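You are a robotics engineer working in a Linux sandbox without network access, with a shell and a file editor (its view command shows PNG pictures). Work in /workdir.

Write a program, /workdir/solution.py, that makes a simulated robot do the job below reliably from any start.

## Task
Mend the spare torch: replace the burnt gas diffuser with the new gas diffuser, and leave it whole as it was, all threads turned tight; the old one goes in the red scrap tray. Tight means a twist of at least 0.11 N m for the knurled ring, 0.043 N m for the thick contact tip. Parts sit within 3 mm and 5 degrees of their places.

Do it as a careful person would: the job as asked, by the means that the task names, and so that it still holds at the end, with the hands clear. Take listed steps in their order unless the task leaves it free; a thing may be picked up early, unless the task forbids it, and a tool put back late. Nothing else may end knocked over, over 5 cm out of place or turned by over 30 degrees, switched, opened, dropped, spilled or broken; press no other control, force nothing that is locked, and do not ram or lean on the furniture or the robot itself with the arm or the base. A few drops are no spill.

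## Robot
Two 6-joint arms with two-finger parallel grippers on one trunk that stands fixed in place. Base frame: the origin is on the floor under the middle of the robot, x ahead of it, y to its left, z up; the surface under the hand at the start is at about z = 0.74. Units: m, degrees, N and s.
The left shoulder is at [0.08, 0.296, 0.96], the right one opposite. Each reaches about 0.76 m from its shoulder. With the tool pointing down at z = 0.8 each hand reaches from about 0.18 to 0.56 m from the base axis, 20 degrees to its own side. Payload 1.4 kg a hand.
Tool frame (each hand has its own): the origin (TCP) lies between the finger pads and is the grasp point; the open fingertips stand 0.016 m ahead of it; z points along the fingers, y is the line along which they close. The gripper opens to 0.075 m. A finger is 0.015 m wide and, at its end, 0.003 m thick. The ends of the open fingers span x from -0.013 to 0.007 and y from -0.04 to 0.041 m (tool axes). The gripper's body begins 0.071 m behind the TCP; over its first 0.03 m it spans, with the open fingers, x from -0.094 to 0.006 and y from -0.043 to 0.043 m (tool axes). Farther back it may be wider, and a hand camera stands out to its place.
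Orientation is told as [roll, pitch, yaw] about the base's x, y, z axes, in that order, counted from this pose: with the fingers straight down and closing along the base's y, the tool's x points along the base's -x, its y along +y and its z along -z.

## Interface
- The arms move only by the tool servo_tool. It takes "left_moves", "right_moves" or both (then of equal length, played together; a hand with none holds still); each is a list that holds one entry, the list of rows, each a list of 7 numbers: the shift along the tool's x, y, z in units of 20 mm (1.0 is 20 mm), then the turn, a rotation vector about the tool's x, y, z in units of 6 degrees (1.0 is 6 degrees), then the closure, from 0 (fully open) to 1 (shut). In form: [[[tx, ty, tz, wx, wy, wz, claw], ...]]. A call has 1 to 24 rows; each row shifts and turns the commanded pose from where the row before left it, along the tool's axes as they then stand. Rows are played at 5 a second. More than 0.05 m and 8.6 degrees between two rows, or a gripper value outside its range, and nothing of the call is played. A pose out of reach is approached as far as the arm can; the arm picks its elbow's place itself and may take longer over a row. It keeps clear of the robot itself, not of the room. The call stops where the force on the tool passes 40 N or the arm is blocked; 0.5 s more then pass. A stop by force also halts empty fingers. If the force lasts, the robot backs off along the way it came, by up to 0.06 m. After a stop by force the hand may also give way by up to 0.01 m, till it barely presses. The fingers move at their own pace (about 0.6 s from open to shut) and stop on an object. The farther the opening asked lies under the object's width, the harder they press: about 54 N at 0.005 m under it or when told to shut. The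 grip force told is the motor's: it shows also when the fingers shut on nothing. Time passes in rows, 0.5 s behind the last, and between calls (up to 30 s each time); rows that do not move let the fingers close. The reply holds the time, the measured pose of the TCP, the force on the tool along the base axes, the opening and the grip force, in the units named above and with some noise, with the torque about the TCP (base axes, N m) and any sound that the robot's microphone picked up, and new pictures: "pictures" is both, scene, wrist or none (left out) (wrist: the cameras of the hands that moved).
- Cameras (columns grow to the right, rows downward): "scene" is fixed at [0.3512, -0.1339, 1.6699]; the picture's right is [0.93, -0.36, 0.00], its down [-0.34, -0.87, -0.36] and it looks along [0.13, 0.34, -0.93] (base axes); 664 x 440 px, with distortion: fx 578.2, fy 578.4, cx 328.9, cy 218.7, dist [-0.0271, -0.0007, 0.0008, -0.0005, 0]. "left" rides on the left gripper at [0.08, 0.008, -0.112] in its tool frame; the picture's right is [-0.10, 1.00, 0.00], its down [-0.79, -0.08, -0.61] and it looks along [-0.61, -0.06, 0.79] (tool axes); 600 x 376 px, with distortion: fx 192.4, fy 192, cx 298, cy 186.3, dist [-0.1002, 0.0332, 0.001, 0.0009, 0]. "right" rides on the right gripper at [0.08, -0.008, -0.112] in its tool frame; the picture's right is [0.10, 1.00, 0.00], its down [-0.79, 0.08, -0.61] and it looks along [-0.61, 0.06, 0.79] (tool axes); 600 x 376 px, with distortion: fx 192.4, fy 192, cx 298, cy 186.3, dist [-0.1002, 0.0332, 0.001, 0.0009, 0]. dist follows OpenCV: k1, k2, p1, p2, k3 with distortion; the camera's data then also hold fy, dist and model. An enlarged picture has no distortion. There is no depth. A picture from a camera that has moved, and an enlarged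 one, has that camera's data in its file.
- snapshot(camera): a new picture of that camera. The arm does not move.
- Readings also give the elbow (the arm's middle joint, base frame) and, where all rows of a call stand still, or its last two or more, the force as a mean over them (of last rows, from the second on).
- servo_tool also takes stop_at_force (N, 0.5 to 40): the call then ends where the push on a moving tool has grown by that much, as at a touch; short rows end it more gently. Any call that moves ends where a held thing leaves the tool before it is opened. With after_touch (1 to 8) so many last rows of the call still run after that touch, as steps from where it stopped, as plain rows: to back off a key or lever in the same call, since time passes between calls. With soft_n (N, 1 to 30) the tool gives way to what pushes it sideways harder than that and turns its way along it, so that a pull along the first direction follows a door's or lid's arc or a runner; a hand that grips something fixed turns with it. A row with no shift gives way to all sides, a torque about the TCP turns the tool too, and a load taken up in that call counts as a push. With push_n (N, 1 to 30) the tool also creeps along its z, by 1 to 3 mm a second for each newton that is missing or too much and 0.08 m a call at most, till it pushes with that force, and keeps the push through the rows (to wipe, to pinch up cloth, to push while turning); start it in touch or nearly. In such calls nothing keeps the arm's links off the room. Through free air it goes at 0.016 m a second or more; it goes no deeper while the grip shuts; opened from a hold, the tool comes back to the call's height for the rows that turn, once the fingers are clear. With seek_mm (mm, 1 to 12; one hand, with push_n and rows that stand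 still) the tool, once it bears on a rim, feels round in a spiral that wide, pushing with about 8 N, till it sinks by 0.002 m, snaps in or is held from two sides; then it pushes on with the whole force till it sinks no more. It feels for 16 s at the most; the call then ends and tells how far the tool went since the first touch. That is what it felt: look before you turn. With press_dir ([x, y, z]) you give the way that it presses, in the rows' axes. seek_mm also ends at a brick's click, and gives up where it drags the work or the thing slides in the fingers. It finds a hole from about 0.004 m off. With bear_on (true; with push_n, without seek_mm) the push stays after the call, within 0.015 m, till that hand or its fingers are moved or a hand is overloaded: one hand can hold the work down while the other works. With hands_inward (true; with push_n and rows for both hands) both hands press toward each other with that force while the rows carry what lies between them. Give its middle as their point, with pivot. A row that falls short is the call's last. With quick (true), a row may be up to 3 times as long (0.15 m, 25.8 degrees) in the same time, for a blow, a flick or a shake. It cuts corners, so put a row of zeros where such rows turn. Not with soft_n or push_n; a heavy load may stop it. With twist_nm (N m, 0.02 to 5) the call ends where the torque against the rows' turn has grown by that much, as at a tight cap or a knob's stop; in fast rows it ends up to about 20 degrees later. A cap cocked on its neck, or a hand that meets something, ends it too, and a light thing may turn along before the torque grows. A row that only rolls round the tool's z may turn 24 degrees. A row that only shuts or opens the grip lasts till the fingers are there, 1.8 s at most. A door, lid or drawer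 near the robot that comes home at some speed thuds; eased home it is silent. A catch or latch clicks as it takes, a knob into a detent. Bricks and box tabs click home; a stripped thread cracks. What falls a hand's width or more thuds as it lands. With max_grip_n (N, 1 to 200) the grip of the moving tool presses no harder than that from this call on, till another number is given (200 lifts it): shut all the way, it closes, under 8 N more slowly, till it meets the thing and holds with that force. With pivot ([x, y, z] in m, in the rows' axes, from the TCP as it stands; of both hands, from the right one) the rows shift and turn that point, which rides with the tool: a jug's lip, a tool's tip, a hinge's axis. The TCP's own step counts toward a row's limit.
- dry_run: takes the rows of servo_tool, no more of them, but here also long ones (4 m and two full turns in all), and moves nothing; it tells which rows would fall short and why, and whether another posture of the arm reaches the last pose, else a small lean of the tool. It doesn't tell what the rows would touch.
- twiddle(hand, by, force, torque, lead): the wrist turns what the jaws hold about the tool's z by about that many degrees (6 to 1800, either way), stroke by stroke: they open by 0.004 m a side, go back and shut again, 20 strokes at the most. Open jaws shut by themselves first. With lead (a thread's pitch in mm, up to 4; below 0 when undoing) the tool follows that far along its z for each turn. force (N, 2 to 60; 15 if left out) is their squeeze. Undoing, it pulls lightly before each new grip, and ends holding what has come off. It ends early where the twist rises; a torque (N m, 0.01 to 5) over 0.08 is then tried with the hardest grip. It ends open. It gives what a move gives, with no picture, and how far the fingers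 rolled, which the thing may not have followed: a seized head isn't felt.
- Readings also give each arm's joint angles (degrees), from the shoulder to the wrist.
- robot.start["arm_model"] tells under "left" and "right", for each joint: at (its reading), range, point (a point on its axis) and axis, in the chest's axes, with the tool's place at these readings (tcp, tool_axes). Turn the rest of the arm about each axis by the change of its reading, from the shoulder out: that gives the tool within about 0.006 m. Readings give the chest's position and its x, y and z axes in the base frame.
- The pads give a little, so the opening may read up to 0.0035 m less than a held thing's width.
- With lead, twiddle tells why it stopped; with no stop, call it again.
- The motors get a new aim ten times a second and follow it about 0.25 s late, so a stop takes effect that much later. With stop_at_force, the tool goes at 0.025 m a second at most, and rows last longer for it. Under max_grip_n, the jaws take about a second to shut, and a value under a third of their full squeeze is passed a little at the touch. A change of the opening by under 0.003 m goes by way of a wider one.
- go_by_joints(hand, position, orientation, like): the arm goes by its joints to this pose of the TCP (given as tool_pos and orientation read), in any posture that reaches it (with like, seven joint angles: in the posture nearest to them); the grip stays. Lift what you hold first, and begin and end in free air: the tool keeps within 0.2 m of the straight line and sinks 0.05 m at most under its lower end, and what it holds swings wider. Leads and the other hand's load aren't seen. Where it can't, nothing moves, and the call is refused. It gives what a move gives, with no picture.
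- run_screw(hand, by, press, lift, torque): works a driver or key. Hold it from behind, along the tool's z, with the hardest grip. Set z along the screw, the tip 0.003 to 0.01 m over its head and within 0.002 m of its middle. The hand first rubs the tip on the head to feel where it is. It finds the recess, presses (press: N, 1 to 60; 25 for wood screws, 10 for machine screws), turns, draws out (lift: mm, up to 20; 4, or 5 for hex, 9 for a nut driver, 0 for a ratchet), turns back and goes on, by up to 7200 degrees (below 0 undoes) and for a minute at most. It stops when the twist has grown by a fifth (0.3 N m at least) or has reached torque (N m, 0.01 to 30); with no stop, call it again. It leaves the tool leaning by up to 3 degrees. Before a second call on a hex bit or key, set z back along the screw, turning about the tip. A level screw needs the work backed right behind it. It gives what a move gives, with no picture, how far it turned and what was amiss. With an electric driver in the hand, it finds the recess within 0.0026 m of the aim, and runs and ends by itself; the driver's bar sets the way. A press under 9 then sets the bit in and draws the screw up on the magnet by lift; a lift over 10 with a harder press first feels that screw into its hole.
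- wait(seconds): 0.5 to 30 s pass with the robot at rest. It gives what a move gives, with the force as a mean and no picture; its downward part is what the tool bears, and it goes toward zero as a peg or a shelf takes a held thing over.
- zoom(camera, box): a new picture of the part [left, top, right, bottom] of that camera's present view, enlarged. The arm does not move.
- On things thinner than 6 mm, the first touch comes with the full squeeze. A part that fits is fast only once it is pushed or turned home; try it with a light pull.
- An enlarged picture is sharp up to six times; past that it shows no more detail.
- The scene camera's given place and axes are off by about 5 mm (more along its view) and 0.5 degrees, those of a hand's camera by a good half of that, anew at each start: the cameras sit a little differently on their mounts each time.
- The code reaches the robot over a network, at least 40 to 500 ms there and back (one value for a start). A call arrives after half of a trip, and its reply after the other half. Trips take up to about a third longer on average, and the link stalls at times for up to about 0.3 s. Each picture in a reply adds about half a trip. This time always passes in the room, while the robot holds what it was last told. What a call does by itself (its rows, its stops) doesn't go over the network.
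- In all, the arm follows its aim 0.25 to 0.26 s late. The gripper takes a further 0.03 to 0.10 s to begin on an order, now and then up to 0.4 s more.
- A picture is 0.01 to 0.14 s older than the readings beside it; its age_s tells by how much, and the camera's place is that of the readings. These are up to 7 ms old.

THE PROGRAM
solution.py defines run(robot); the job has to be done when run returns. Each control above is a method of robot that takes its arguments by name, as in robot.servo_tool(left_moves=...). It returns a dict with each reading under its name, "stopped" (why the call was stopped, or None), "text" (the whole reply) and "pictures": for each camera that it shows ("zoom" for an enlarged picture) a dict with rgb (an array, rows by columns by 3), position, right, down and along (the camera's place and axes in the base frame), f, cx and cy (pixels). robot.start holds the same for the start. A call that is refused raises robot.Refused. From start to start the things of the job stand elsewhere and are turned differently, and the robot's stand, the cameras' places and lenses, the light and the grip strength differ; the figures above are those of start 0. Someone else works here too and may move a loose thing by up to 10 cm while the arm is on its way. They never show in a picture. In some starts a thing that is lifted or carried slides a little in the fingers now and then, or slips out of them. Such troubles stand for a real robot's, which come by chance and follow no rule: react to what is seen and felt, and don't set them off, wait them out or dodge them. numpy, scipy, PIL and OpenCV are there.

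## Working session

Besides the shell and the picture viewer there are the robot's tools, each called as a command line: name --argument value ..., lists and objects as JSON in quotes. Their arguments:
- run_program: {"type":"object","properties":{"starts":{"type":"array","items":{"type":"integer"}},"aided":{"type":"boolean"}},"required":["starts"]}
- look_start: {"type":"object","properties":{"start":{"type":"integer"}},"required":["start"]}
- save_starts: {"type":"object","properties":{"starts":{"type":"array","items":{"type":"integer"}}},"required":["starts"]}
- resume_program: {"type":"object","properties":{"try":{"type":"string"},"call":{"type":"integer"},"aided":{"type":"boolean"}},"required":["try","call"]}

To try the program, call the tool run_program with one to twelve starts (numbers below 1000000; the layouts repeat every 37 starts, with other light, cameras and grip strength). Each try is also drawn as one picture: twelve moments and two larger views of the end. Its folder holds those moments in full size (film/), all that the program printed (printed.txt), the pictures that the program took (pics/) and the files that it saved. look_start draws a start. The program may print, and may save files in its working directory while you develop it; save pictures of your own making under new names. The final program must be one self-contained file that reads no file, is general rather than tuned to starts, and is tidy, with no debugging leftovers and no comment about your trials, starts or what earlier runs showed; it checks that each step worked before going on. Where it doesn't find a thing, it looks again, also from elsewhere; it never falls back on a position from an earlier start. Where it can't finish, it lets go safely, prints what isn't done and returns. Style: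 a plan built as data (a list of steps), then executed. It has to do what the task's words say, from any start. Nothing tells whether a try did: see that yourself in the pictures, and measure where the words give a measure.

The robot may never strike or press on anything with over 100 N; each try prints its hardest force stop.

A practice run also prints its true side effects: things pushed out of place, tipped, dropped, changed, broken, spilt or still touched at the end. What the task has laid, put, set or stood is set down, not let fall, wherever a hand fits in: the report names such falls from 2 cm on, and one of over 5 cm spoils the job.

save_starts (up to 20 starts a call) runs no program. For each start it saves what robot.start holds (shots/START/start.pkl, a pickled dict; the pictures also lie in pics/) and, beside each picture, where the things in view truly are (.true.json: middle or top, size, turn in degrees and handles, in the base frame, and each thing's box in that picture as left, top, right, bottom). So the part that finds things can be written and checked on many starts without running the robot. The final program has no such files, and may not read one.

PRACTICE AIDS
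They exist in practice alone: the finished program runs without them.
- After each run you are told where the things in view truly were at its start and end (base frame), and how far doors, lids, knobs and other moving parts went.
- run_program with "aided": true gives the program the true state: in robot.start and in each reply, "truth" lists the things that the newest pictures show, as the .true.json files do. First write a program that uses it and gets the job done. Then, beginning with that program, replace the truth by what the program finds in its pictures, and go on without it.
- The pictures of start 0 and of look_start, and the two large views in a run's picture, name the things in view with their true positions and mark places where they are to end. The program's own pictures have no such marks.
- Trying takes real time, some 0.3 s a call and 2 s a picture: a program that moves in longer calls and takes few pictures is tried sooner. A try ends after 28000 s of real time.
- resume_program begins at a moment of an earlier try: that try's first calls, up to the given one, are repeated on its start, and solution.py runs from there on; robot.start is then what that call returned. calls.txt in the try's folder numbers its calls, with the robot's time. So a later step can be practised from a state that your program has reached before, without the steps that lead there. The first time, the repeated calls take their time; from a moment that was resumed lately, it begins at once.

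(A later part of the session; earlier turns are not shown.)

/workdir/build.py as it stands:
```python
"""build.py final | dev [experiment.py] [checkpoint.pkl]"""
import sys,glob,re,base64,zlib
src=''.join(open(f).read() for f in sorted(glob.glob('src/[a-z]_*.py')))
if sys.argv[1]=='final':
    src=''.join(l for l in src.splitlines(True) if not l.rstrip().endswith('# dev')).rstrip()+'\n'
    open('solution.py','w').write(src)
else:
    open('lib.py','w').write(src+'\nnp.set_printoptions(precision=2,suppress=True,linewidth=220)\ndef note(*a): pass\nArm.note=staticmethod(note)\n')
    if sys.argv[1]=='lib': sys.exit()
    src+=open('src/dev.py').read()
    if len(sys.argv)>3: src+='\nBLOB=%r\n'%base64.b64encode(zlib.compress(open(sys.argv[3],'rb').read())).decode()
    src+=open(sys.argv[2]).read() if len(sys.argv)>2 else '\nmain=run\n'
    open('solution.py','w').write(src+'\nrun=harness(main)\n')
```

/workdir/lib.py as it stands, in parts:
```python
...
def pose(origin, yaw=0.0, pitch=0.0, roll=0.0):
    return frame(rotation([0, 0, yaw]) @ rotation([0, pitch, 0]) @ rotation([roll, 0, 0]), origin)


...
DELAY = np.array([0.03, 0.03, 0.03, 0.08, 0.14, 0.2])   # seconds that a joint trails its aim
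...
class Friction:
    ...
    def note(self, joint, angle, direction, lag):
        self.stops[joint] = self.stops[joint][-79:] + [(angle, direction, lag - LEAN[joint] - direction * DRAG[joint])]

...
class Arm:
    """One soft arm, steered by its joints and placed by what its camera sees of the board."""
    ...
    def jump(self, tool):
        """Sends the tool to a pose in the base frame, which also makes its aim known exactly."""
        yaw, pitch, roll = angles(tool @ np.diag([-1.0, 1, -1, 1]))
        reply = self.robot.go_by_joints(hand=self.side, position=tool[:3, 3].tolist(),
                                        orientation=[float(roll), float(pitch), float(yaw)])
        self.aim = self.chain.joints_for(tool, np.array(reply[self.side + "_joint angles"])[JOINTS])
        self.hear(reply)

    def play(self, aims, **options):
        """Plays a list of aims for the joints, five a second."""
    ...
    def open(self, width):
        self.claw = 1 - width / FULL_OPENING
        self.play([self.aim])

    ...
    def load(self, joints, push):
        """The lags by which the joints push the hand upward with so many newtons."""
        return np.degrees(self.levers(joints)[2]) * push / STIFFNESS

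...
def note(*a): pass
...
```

```bash
cd /workdir && python3 - <<'E'
import pickle,numpy as np
np.set_printoptions(precision=2,suppress=True,linewidth=200)
log=pickle.load(open('runs/013_start0/log.pkl','rb'))
for i in range(32,39):
    n,k,r=log[i]
    if n=='servo_tool': print(i,np.array(k['left_moves'][0])[-3:].tolist(),r['left_joint angles'],[l for l in r['text'].split('\n') if 'allow' in l])
print(log[36][2]['text']);print(log[36][2].keys())
log=pickle.load(open('runs/012_start0/log.pkl','rb'))
for i in range(1,6):
    n,k,r=log[i]
    if n=='servo_tool': print(i,r['left_joint angles'],[l for l in r['text'].split('\n') if 'allow' in l])
E
```

```text
33 [[0.012379834, -0.092255523, -0.003606112, 0.002351009, 0.007588246, -0.379524255, 1.0], [-0.003215713, -0.119476687, 3.047e-06, -3.62e-07, -1.3228e-05, -0.519, 1.0], [0.0, 0.0, 0.0, 0.0, 0.0, 0.0, 1.0]] [15.5, 32.4, 0.0, 88.3, 60.8, 78.2, -102.6] ["left joints allow a turn about the tool's z of: [10.0, -230.0]"]
34 [[-0.038514967, 0.000839274, -0.186049773, 0.000383542, -6.8893e-05, -8.1497e-05, 1.0], [0.0, 0.0, 0.0, 0.0, 0.0, 0.0, 1.0], [0.0, 0.0, 0.0, 0.0, 0.0, 0.0, 1.0]] [15.6, 32.2, 0.0, 88.1, 61.1, 78.4, -102.5] ["left joints allow a turn about the tool's z of: [10.0, -230.0]"]
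35 [[0.37005313, -0.598425887, 1.869519744, 0.613440208, -0.367394308, -0.426103671, 1.0], [0.0, 0.0, 0.0, 0.0, 0.0, 0.0, 1.0]] [15.4, 32.6, 0.0, 88.0, 61.2, 78.0, -102.5] ["left joints allow a turn about the tool's z of: [10.0, -230.0]"]
36 [[0.0, 0.0, 0.0, 0.0, 0.0, 0.0, 0.653333333]] [15.5, 32.5, 0.0, 87.9, 61.0, 78.0, -102.6] ["left joints allow a turn about the tool's z of: [10.0, -230.0]"]
37 [[0.012415253, 0.104139274, -0.004086331, -0.003878533, 0.020787764, 0.440815463, 0.653333333], [-0.003261434, 0.119146924, -3.034e-06, 3.61e-07, 1.3191e-05, 0.517573609, 0.653333333], [0.0, 0.0, 0.0, 0.0, 0.0, 0.0, 0.653333333]] [14.6, 31.6, 0.0, 90.6, 57.2, 104.1, 97.0] ["left joints allow a turn about the tool's z of: [220.0, -20.0]"]
38 [[-0.17201707, -0.019207304, 0.043682624, 0.022002566, -0.197037343, 5.968e-06, 0.653333333], [0.0, 0.0, 0.0, 0.0, 0.0, 0.0, 0.653333333], [0.0, 0.0, 0.0, 0.0, 0.0, 0.0, 0.653333333]] [13.5, 30.7, 0.0, 91.0, 56.9, 101.1, 95.2] ["left joints allow a turn about the tool's z of: [220.0, -20.0]"]
time_s: 992.2
left_tool_pos: [0.454, 0.1985, 0.8644]
left_orientation: [1.2, -12.0, -118.1]
left_contact_force: [-1.9, 0.9, 0.2]
left_mean force: [-0.5, 0.05, 0.2]
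left_ft_torque: [0.01, 0.0, 0.01]
left_gripper_width: 0.0266
left_finger_force: 0.1
left_joint angles: [15.5, 32.5, 0.0, 87.9, 61.0, 78.0, -102.6]
left_elbow: [0.214, 0.2566, 1.1845]
left hand out of reach, approached as far as the arm can: row 1 (row 1: the arm can't take that pose from this posture; short by 0.0 m and 3.0 degrees)
right_tool_pos: [0.2499, -0.3999, 1.0001]
right_orientation: [0.0, -0.1, 0.1]
right_contact_force: [0.2, -0.4, -0.4]
right_mean force: [-0.02, 0.09, -0.06]
right_ft_torque: [0.01, 0.01, -0.04]
right_gripper_width: 0.075
right_finger_force: 0.1
right_joint angles: [-23.2, -3.8, 0.0, 103.7, 80.0, 89.9, -23.2]
right_elbow: [0.0612, -0.3032, 1.2221]
left joints allow a turn about the tool's z of: [10.0, -230.0]
chest position: [0.0, -0.0001, 0.9599]
chest axes: [[1.0, 0.0, 0.0], [0.0, 1.0, 0.0], [0.0, 0.0, 1.0]]
dict_keys(['stopped', 'text', 'time_s', 'left_tool_pos', 'left_orientation', 'left_contact_force', 'left_mean force', 'left_ft_torque', 'left_gripper_width', 'left_finger_force', 'left_joint angles', 'left_elbow', 'left hand out of reach, approached as far as the arm can', 'right_tool_pos', 'right_orientation', 'right_contact_force', 'right_mean force', 'right_ft_torque', 'right_gripper_width', 'right_finger_force', 'right_joint angles', 'right_elbow', "left joints allow a turn about the tool's z of", 'chest position', 'chest axes', 'truth', 'pictures'])
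1 [18.5, 33.2, 0.0, 91.4, 56.0, 83.7, -100.1] ["left joints allow a turn about the tool's z of: [10.0, -220.0]"]
2 [18.2, 32.9, 0.0, 91.2, 56.4, 83.8, -100.1] ["left joints allow a turn about the tool's z of: [10.0, -220.0]"]
3 [18.5, 33.2, 0.0, 91.3, 56.1, 83.7, -99.9] ["left joints allow a turn about the tool's z of: [10.0, -220.0]"]
4 [18.5, 33.2, 0.0, 91.3, 56.1, 83.7, -99.9] ["left joints allow a turn about the tool's z of: [10.0, -220.0]"]
5 [11.5, 33.1, 0.0, 91.3, 55.7, 97.5, 96.7] ["left joints allow a turn about the tool's z of: [220.0, -20.0]"]
```

```bash
cd /workdir
cat > e12.py <<'E'
def main(robot):
    arm=Arm(robot,'left',pose([.45,.2,.75]));arm.lens.rgb=None
    arm.jump(pose([.42,.42,.93],20,-10)@np.diag([-1.,1,-1,1]));a0=arm.aim.copy()
    rng=np.random.default_rng(0);use=np.array([1,1,0,1,1,0.]);D=np.array([.5,1.7,0,1.3,.8,0]);sc=np.array([.5,.7,0,1,1,0])
    P=dict(A=[1.1]*4+[.55,0],B=[1.1]*4+list(np.linspace(1.1,0,7)[1:]),C=[2]*4+[1.6,1.2,.8,.4,0],D=[2]*4+[1.3,.7,.35,.15,.05,0],E=[3]*4+[2,1,0],F=[2.4]*4+[1.8,1.2,.6,0],G=[1.1]*4+[0])
    for name,p in P.items():
        L=[]
        for k in range(10):
            g=a0+use*rng.uniform(-.6,.6,6)*sc
            arm.play([g-use*(sc*d+(2*D if i<4 else 0)) for i,d in enumerate(p)]+[g]*3);L.append(g-arm.joints)
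        note(name,np.mean(L,0),np.std(L,0))
    for name in 'ACDE':
        L=[];p=P[name];use=np.array([0,0,0,1,1,0.])
        for k in range(10):
            g=a0+use*rng.uniform(-.6,.6,6)*sc
            arm.play([g-use*(sc*d+(2*D if i<4 else 0)) for i,d in enumerate(p)]+[g]*3);L.append(g-arm.joints)
        note('wrist',name,np.mean(L,0),np.std(L,0))
E
python3 build.py dev e12.py
```

```text
(no output)
```

run_program --starts '[0,1,4]'

```text
start 0: the program ran to its end; ended at 310 s after 111 calls; force stops 0; side effects: none; picture: runs/014_start0/film.png
truly, at the start (base frame, m): new gas diffuser middle [0.417, 0.049, 0.761], turned 120.0 degrees; thick contact tip middle [0.452, 0.2, 0.852], turned -90.0 degrees; copper nozzle middle [0.452, 0.2, 0.831], turned -90.0 degrees; scrap top [0.52, 0.057, 0.754], turned 3.0 degrees; spare torch neck middle [0.505, 0.2, 0.795], turned -90.0 degrees; torch parts board middle [0.52, 0.2, 0.751], turned -90.0 degrees; red scrap tray middle [0.52, 0.057, 0.762], turned 3.0 degrees
truly, at the end (base frame, m): new gas diffuser middle [0.417, 0.049, 0.761], turned 120.0 degrees; thick contact tip middle [0.452, 0.2, 0.852], turned -90.0 degrees; copper nozzle middle [0.452, 0.2, 0.831], turned -90.0 degrees; scrap top [0.52, 0.057, 0.754], turned 3.0 degrees; spare torch neck middle [0.505, 0.2, 0.795], turned -90.0 degrees; torch parts board middle [0.52, 0.2, 0.751], turned -90.0 degrees; red scrap tray middle [0.52, 0.057, 0.762], turned 3.0 degrees

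start 1: the program ran to its end; ended at 310 s after 111 calls; force stops 0; side effects: none; picture: runs/014_start1/film.png
truly, at the start (base frame, m): new gas diffuser middle [0.379, 0.052, 0.751], turned 153.0 degrees; thick contact tip middle [0.452, 0.1, 0.852], turned -90.0 degrees; copper nozzle middle [0.452, 0.1, 0.831], turned -90.0 degrees; scrap top [0.46, -0.135, 0.754], turned -90.0 degrees; spare torch neck middle [0.505, 0.1, 0.795], turned -90.0 degrees; red scrap tray middle [0.46, -0.135, 0.762], turned -90.0 degrees; torch parts board middle [0.52, 0.1, 0.751], turned -90.0 degrees
truly, at the end (base frame, m): new gas diffuser middle [0.379, 0.052, 0.751], turned 153.0 degrees; thick contact tip middle [0.452, 0.1, 0.852], turned -90.0 degrees; copper nozzle middle [0.452, 0.1, 0.831], turned -90.0 degrees; scrap top [0.46, -0.135, 0.754], turned -90.0 degrees; red scrap tray middle [0.46, -0.135, 0.762], turned -90.0 degrees; spare torch neck middle [0.505, 0.1, 0.795], turned -90.0 degrees; torch parts board middle [0.52, 0.1, 0.751], turned -90.0 degrees

start 4: the program ran to its end; ended at 304 s after 111 calls; force stops 0; side effects: none; picture: runs/014_start4/film.png
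truly, at the start (base frame, m): new gas diffuser middle [0.49, -0.057, 0.761], turned -125.0 degrees; thick contact tip middle [0.502, 0.15, 0.852], turned -90.0 degrees; copper nozzle middle [0.502, 0.15, 0.831], turned -90.0 degrees; scrap top [0.391, 0.004, 0.749], turned 23.0 degrees; red scrap tray middle [0.39, 0.004, 0.758], turned 23.0 degrees; spare torch neck middle [0.555, 0.15, 0.795], turned -90.0 degrees; torch parts board middle [0.57, 0.15, 0.751], turned -90.0 degrees
truly, at the end (base frame, m): new gas diffuser middle [0.49, -0.057, 0.761], turned -125.0 degrees; thick contact tip middle [0.502, 0.15, 0.852], turned -90.0 degrees; copper nozzle middle [0.502, 0.15, 0.831], turned -90.0 degrees; scrap top [0.391, 0.004, 0.749], turned 23.0 degrees; red scrap tray middle [0.39, 0.004, 0.758], turned 23.0 degrees; spare torch neck middle [0.555, 0.15, 0.795], turned -90.0 degrees; torch parts board middle [0.57, 0.15, 0.751], turned -90.0 degrees
```

```bash
cd /workdir && for d in runs/014*; do cat $d/dbg.txt; done; ls runs
```

```text
#11 p0 25s A [0.66 1.25 -0.47 1.14 0.99 -0.77] [0.15 0.16 0.13 0.18 0.12 0.06]
#21 p0 58s B [0.77 1.4 -0.21 1.06 1.11 -0.67] [0.09 0.14 0.07 0.31 0.11 0.02]
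#31 p0 88s C [0.68 1.53 -0.01 0.75 1.03 -0.59] [0.11 0.16 0.04 0.16 0.15 0.03]
#41 p0 120s D [0.77 1.63 0.06 0.85 1.21 -0.51] [0.13 0.08 0.02 0.11 0.08 0.04]
#51 p0 146s E [0.7 1.72 0.07 0.86 1.02 -0.45] [0.12 0.22 0.03 0.26 0.12 0.02]
#61 p0 175s F [0.87 1.84 0.05 0.89 1.13 -0.38] [0.1 0.13 0.02 0.22 0.17 0.04]
#71 p0 197s G [0.71 1.79 0.06 0.71 1.05 -0.36] [0.19 0.2 0.04 0.42 0.18 0.01]
#81 p0 221s wrist A [0.31 1.3 0.07 0.84 1.15 -0.32] [0.05 0.04 0.05 0.28 0.18 0.04]
#91 p0 251s wrist C [0.38 1.14 0.01 0.8 1.21 -0.26] [0.09 0.06 0.03 0.26 0.15 0.01]
#101 p0 284s wrist D [0.41 0.98 0.1 0.64 1.16 -0.19] [0.07 0.05 0.06 0.26 0.21 0.04]
#111 p0 310s wrist E [0.43 0.83 0.24 0.63 0.95 -0.11] [0.06 0.04 0.04 0.17 0.11 0.04]
#111 p0 310s cpu 0.822
#11 p0 26s A [0.55 1.49 -0.58 1.09 1.31 -0.61] [0.11 0.2 0.22 0.22 0.1 0.08]
#21 p0 58s B [0.69 1.47 -0.24 0.76 1.41 -0.44] [0.11 0.1 0.13 0.22 0.12 0.07]
#31 p0 88s C [0.73 1.5 0.14 0.47 1.55 -0.33] [0.11 0.16 0.05 0.2 0.12 0.03]
#41 p0 120s D [0.64 1.67 0.21 0.55 1.46 -0.26] [0.08 0.16 0.03 0.14 0.1 0.03]
#51 p0 147s E [0.7 1.67 0.27 0.4 1.36 -0.22] [0.09 0.22 0.02 0.27 0.09 0.01]
#61 p0 175s F [0.86 1.7 0.27 0.39 1.57 -0.15] [0.09 0.11 0.01 0.15 0.09 0.02]
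#71 p0 197s G [0.66 1.72 0.3 0.2 1.37 -0.13] [0.21 0.21 0.01 0.25 0.15 0.02]
#81 p0 222s wrist A [0.39 1.13 0.33 0.35 1.49 -0.1 ] [0.07 0.04 0.05 0.25 0.16 0.04]
#91 p0 252s wrist C [0.44 1. 0.21 0.49 1.59 -0.03] [0.06 0.07 0.04 0.19 0.08 0.02]
#101 p0 284s wrist D [0.52 0.81 0.38 0.28 1.62 0.02] [0.06 0.05 0.08 0.2 0.07 0.04]
#111 p0 310s wrist E [0.6 0.66 0.57 0.07 1.48 0.09] [0.04 0.03 0.03 0.23 0.08 0.02]
#111 p0 310s cpu 0.782
#11 p0 25s A [0.58 1.41 -0.68 1.26 1.03 -0.69] [0.08 0.23 0.17 0.19 0.11 0.04]
#21 p0 56s B [0.79 1.5 -0.31 1.13 1.21 -0.58] [0.05 0.15 0.08 0.24 0.05 0.04]
#31 p0 86s C [0.76 1.52 -0.07 0.89 1.18 -0.48] [0.1 0.12 0.05 0.15 0.11 0.03]
#41 p0 118s D [0.83 1.69 0.04 0.91 1.29 -0.42] [0.09 0.1 0.04 0.15 0.17 0.04]
#51 p0 144s E [0.79 1.7 0.1 0.83 1.19 -0.38] [0.12 0.14 0.03 0.21 0.2 0.02]
#61 p0 171s F [0.91 1.95 0.06 1.05 1.24 -0.31] [0.09 0.12 0.03 0.19 0.17 0.05]
#71 p0 193s G [0.95 1.85 0.04 0.8 1.16 -0.26] [0.15 0.21 0.02 0.17 0.15 0.02]
#81 p0 216s wrist A [0.64 1.4 0.02 0.95 1.29 -0.19] [0.03 0.05 0.01 0.29 0.11 0.04]
#91 p0 246s wrist C [0.59 1.19 0.03 0.92 1.23 -0.14] [0.07 0.08 0.05 0.17 0.18 0.02]
#101 p0 278s wrist D [0.61 0.95 0.22 0.76 1.29 -0.08] [0.05 0.07 0.08 0.1 0.18 0.03]
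#111 p0 304s wrist E [0.64 0.77 0.44 0.61 1.18 -0.02] [0.07 0.05 0.06 0.12 0.12 0.02]
#111 p0 304s cpu 0.79
002_start0
003_start0
004_start0
004_start1
005_start0
005_start1
005_start4
006_start0
006_start1
007_start0
008_start0
009_start0
010_start0
011_start0
012_start0
013_start0
014_start0
014_start1
014_start4
```

```bash
cd /workdir && ls && wc -l src/*.py && cat build.py
```

```text
ana.py
ba0.py
build.py
cal0.py
cal1.py
devh.py
e1.py
e10.py
e11.py
e12.py
e2.py
e3.py
e4.py
e5.py
e6.py
e7.py
e8.py
e9.py
fing0.py
kin.py
lib.py
mont.py
pics
runs
rv.py
shots
solution.py
src
start0
tmp
tr.py
trk0.py
vis0.py
   79 src/a_base.py
  183 src/b_view.py
   85 src/c_parts.py
  342 src/d_arm.py
   57 src/dev.py
  138 src/e_hand.py
  884 total
"""build.py final | dev [experiment.py] [checkpoint.pkl]"""
import sys,glob,re,base64,zlib
src=''.join(open(f).read() for f in sorted(glob.glob('src/[a-z]_*.py')))
if sys.argv[1]=='final':
    src=''.join(l for l in src.splitlines(True) if not l.rstrip().endswith('# dev')).rstrip()+'\n'
    open('solution.py','w').write(src)
else:
    open('lib.py','w').write(src+'\nnp.set_printoptions(precision=2,suppress=True,linewidth=220)\ndef note(*a): pass\nArm.note=staticmethod(note)\n')
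    if sys.argv[1]=='lib': sys.exit()
    src+=open('src/dev.py').read()
    if len(sys.argv)>3: src+='\nBLOB=%r\n'%base64.b64encode(zlib.compress(open(sys.argv[3],'rb').read())).decode()
    src+=open(sys.argv[2]).read() if len(sys.argv)>2 else '\nmain=run\n'
    open('solution.py','w').write(src+'\nrun=harness(main)\n')
```

```bash
cd /workdir && cat src/a_base.py src/b_view.py
```

```text
"""Mends the spare MIG torch: takes its front end apart, swaps the gas diffuser and rebuilds it.

Places are told in the bench frame: its origin lies on the board's top face under the torch's
stem, x points away from the robot and z up. Units are metres, degrees and newtons.
"""
import itertools

import cv2
import numpy as np
from scipy import ndimage

UP = np.array([0.0, 0.0, 1.0])
MM = 1e-3


class Trouble(Exception):
    """A step did not work."""


# ---------------------------------------------------------------- geometry

def frame(rotation=np.eye(3), origin=(0, 0, 0)):
    out = np.eye(4)
    out[:3, :3], out[:3, 3] = rotation, origin
    return out


def rotation(vector):
    """Matrix of a rotation vector given in degrees."""
    return cv2.Rodrigues(np.radians(np.asarray(vector, float)))[0]


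def rotation_vector(matrix):
    skew = (matrix - matrix.T)[[2, 0, 1], [1, 2, 0]] / 2
    sine = np.linalg.norm(skew)
    return skew / max(sine, 1e-15) * np.degrees(np.arctan2(sine, (np.trace(matrix) - 1) / 2))


def pose(origin, yaw=0.0, pitch=0.0, roll=0.0):
    return frame(rotation([0, 0, yaw]) @ rotation([0, pitch, 0]) @ rotation([roll, 0, 0]), origin)


def angles(at):
    """Yaw, pitch and roll of a pose."""
    return np.degrees([np.arctan2(at[1, 0], at[0, 0]), -np.arcsin(np.clip(at[2, 0], -1, 1)),
                       np.arctan2(at[2, 1], at[2, 2])])


def inverse(at):
    return frame(at[:3, :3].T, -at[:3, :3].T @ at[:3, 3])


def carry(at, points):
    return np.asarray(points, float) @ at[:3, :3].T + at[:3, 3]


def shifted(at, by):
    return frame(at[:3, :3], at[:3, 3] + by)


def nudged(at, twist):
    """A pose shifted by twist[:3] and turned about its own origin by twist[3:6]."""
    return frame(rotation(twist[3:6]) @ at[:3, :3], at[:3, 3] + twist[:3])


def gap(start, goal):
    """The twist that nudges start onto goal."""
    return np.r_[goal[:3, 3] - start[:3, 3], rotation_vector(goal[:3, :3] @ start[:3, :3].T)]


def unit(vectors):
    return vectors / (np.linalg.norm(vectors, axis=-1, keepdims=True) + 1e-12)


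def slopes(function, at, step=1e-5):
    """Jacobian of a function, by differences."""
    here = function(at)
    return np.stack([(function(at + step * e) - here) / step for e in np.eye(len(at))], -1)


# ---------------------------------------------------------------- pictures

class View:
    """A picture with its camera: `told` is the pose that came with it, `pose` that on the bench."""

    def __init__(self, picture):
        self.rgb = np.asarray(picture["rgb"], np.float32)
        self.size = np.array(self.rgb.shape[1::-1])
        self.focal = np.array([picture["f"], picture.get("fy", picture["f"])])
        self.centre = np.array([picture["cx"], picture["cy"]])
        self.dist = np.array(picture.get("dist", np.zeros(5)), float)
        u, _, vt = np.linalg.svd(np.array([picture[k] for k in ("right", "down", "along")]).T)
        self.told = frame(u @ vt, picture["position"])
        self.pose = self.told

    def project(self, points, camera=None):
        seen = carry(inverse(self.pose if camera is None else camera), points)
        x, y = np.moveaxis(np.clip(seen[..., :2] / np.maximum(seen[..., 2:], 1e-4), -4, 4), -1, 0)
        k1, k2, p1, p2, k3 = self.dist
        r = x * x + y * y
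        gain = 1 + r * (k1 + r * (k2 + r * k3))
        return np.stack([x * gain + 2 * p1 * x * y + p2 * (r + 2 * x * x),
                         y * gain + p1 * (r + 2 * y * y) + 2 * p2 * x * y], -1) * self.focal + self.centre

    def shows(self, pixels, margin=3):
        return ((pixels >= margin) & (pixels <= self.size - 1 - margin)).all(-1)

    def sample(self, pixels, image=None):
        grid = np.asarray(pixels, np.float32)
        return cv2.remap(self.rgb if image is None else image, grid[..., 0], grid[..., 1],
                         cv2.INTER_LINEAR, borderMode=cv2.BORDER_REPLICATE)

    def normals(self, points, along, across):
        """Pixels of edge points, and the edges' normals there, on the side of `across`."""
        pixels = self.project(points)
        normal = unit((self.project(points + 1e-4 * along) - pixels)[:, ::-1] * [-1, 1])
        side = ((self.project(points + 1e-4 * across) - pixels) * normal).sum(1)
        return pixels, normal * np.where(side < 0, -1, 1)[:, None]

    def profiles(self, pixels, normal, reach):
        """Colours along the normals in steps of half a pixel: offsets, colours, whether in view."""
        offsets = np.arange(-reach, reach + 0.01, 0.5)
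        line = pixels[:, None] + offsets[:, None] * normal[:, None]
        aside = (normal[:, ::-1] * [-1, 1])[:, None]
        return offsets, sum(self.sample(line + k * aside) for k in (-1, 0, 1)) / 3, self.shows(line)


def hue(colours):
    """Log ratios red to green and green to blue, which shadows hardly change."""
    return -np.diff(np.log(np.maximum(colours, 0) + 8), axis=-1)


def best_peaks(offsets, slope, score):
    """Per profile, the offset of the best-scoring peak of the slope, and its score."""
    peak = (slope >= np.roll(slope, 1, 1)) & (slope > np.roll(slope, -1, 1))
    score = np.where(peak, score, 0)
    k = score.argmax(1).clip(1, len(offsets) - 2)
    a, b, c = (slope[np.arange(len(k)), k + d] for d in (-1, 0, 1))
    return offsets[k] + np.clip(0.25 * (a - c) / np.minimum(a - 2 * b + c, -1e-6), -0.5, 0.5), score.max(1)


def fit_edges(pixels_of, values, spread, found, normal, weight, scale):
    """Robust fit of model edges to found ones, under a prior of zero mean and covariance `spread`.

    Returns the values, their covariance and the misses in pixels."""
    prior = np.linalg.inv(spread)
    for soften in (2.0, 1.4, 1.0, 1.0):
        miss = ((found - pixels_of(values)) * normal).sum(1)
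        lever = slopes(lambda v: (pixels_of(v) * normal).sum(1), values)
        trust = weight / (1 + (miss / (scale * soften)) ** 2) ** 2
        covariance = np.linalg.inv(lever.T @ (lever * trust[:, None]) + prior)
        values = values + covariance @ (lever.T @ (trust * miss) - prior @ values)
    return values, covariance, ((found - pixels_of(values)) * normal).sum(1)


# ---------------------------------------------------------------- the board and the torch's plate

BOARD = (-0.052, 0.188, -0.31, 0.31)
PLATE = (-0.0445, 0.0647, -0.0697, 0.0697)
PLATE_TOP = 0.0118
TABLE = -0.01


def outline(eye):
    """Points on the edges of board and plate, with the way to the wood, and what each one is."""
    rows = []
    for on_plate, (x0, x1, y0, y1), counts in ((0, BOARD, (80, 30)), (1, PLATE, (36, 28))):
        sides = (((x0, y0), (x0, y1), (-1, 0), counts[0]), ((x1, y0), (x1, y1), (1, 0), counts[0]),
                 ((x0, y0), (x1, y0), (0, -1), counts[1]), ((x0, y1), (x1, y1), (0, 1), counts[1]))
        for start, end, outward, count in sides:
            faces_eye = np.dot(outward, eye[:2] - start) > 0
            z = on_plate * (0.0006 if faces_eye else PLATE_TOP)
            to_wood = np.multiply(outward, 1 if on_plate else -1)
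            rows += [(*xy, z, *to_wood, 0, on_plate, faces_eye) for xy in np.linspace(start, end, count + 2)[1:-1]]
    rows = np.array(rows)
    return rows[:, :3], rows[:, 3:6], rows[:, 6] > 0, rows[:, 7] > 0


def wood_hue(view):
    """Hue of the board in this picture."""
    grid = np.stack(np.meshgrid(np.linspace(-0.04, 0.18, 24), np.linspace(-0.3, 0.3, 60), [0.0]), -1)[:, :, 0]
    pixels = view.project(grid)
    colours = view.sample(pixels)[view.shows(pixels) & (abs(grid[..., 1]) > 0.08)]
    if len(colours) < 20:
        raise Trouble("the board is not in the picture")
    warm = colours[:, 1] - colours[:, 2] + 0.3 * colours[:, 1]
    return np.median(hue(colours[warm >= np.percentile(warm, 60)]), 0)


def woodness(colours, wood):
    return np.exp(-(((hue(colours) - wood) / [0.17, 0.2]) ** 2).sum(-1) / 2)


def fit_outline(view, plate, spread, reaches, values=np.zeros(9)):
    """Fits camera and plate to the edges of the wood; sets view.pose.

    The nine values are a twist of the camera and a change of the plate's x, y and yaw.
    Returns them, their covariance and the number of edge points that fit."""
    camera = view.pose
    for reach in reaches:
        view.pose = nudged(camera, values)
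        wood = wood_hue(view)
        model, to_wood, on_plate, faces_eye = outline(view.pose[:3, 3])

        def points_of(v):
            x, y, yaw = plate + v[6:]
            return np.where(on_plate[:, None], carry(pose([x, y, 0], yaw), model), model)

        pixels, normal = view.normals(points_of(values), np.cross(to_wood, UP), to_wood)
        offsets, colours, shown = view.profiles(pixels, normal, reach + 4)
        slope = 2 * ndimage.gaussian_filter1d(colours[..., 0], 1.4, axis=1, order=1)
        colours = ndimage.uniform_filter1d(colours, 3, axis=1)
        like_wood = woodness(colours, wood)
        drop = np.roll(colours[..., 0], 4, 1) / (np.roll(colours[..., 0], -4, 1) + 1)
        ends = np.where((faces_eye & ~on_plate)[:, None], drop < 0.75,
                        (np.roll(like_wood, 6, 1) < 0.4) | ((drop < 0.55) & ~faces_eye[:, None]))
        good = shown & ends & (np.roll(like_wood, -6, 1) > 0.5) & (slope > 3) & (abs(offsets) <= reach)
        offset, score = best_peaks(offsets, slope, good * np.minimum(slope, 15) / (1 + 2 * (offsets / reach) ** 2))
        weight = (score > 0) * np.where(faces_eye & on_plate, 0.05, 1.0)
        values, covariance, miss = fit_edges(lambda v: view.project(points_of(v), nudged(camera, v)), values, spread,
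                                             pixels + offset[:, None] * normal, normal, weight, max(0.6, reach / 4))
    view.pose = nudged(camera, values)
    return values, covariance, int(((score > 0) & (abs(miss) < 0.7)).sum())


# ---------------------------------------------------------------- the fingers

FINGER = MM * np.array([(6.22, 12.23, -23.5), (5.79, 7.71, -11.59), (5.77, 3.05, 14.96), (6.47, 1.91, 15.12),
                        (4.99, 0.11, 15.8), (-5.26, 0.11, 15.68), (-18.88, 0.1, 0.61)])


def fit_fingers(view, mount, opening):
    """The camera's true pose in the tool frame, from the fingers' outline against the wood."""
    model = np.vstack([np.c_[np.linspace(a, b, n + 2)[1:-1], np.tile(unit(b - a), (n, 1))]
                       for a, b, n in zip(FINGER, FINGER[1:], (6, 10, 1, 2, 6, 8))])
    points = np.vstack([(model[:, :3] + [0, opening / 2, 0]) * [1, side, 1] for side in (-1, 1)])
    along = np.vstack([model[:, 3:] * [1, side, 1] * side for side in (-1, 1)])
    spread = np.diag([0.005] * 3 + [0.25] * 3) ** 2

    def edges(values):
        view.pose = nudged(mount, values)
        return view.normals(points, along, np.cross(points - view.pose[:3, 3], along))

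    def contrast(values):
        pixels, normal = edges(values)
        inner, outer = view.sample(np.array([pixels - 4 * normal, pixels + 4 * normal]))[..., 0]
        return np.log((outer + 8) / (inner + 8)).clip(-1, 1).sum()

    steps = np.arange(-0.010, 0.0101, 0.0008)
    values = max((np.r_[mount[:3, :3] @ shift, 0, 0, 0]
                  for shift in itertools.product(steps, steps, (-0.008, -0.004, 0, 0.004, 0.008))), key=contrast)
    for reach in (10, 5, 3):
        pixels, normal = edges(values)
        offsets, colours, shown = view.profiles(pixels, normal, reach)
        slope = 2 * ndimage.gaussian_filter1d(colours[..., 0], 1.5, axis=1, order=1)
        offset, score = best_peaks(offsets, slope, slope * shown * (slope > 8))
        values, _, miss = fit_edges(lambda v: view.project(points, nudged(mount, v)), values, spread,
                                    pixels + offset[:, None] * normal, normal, 2.0 * (score > 0), reach / 2.5)
    if ((score > 0) & (abs(miss) < 1.2)).sum() < 34:
        raise Trouble("the fingers do not show clearly in the hand's camera")
    return nudged(mount, values)
```

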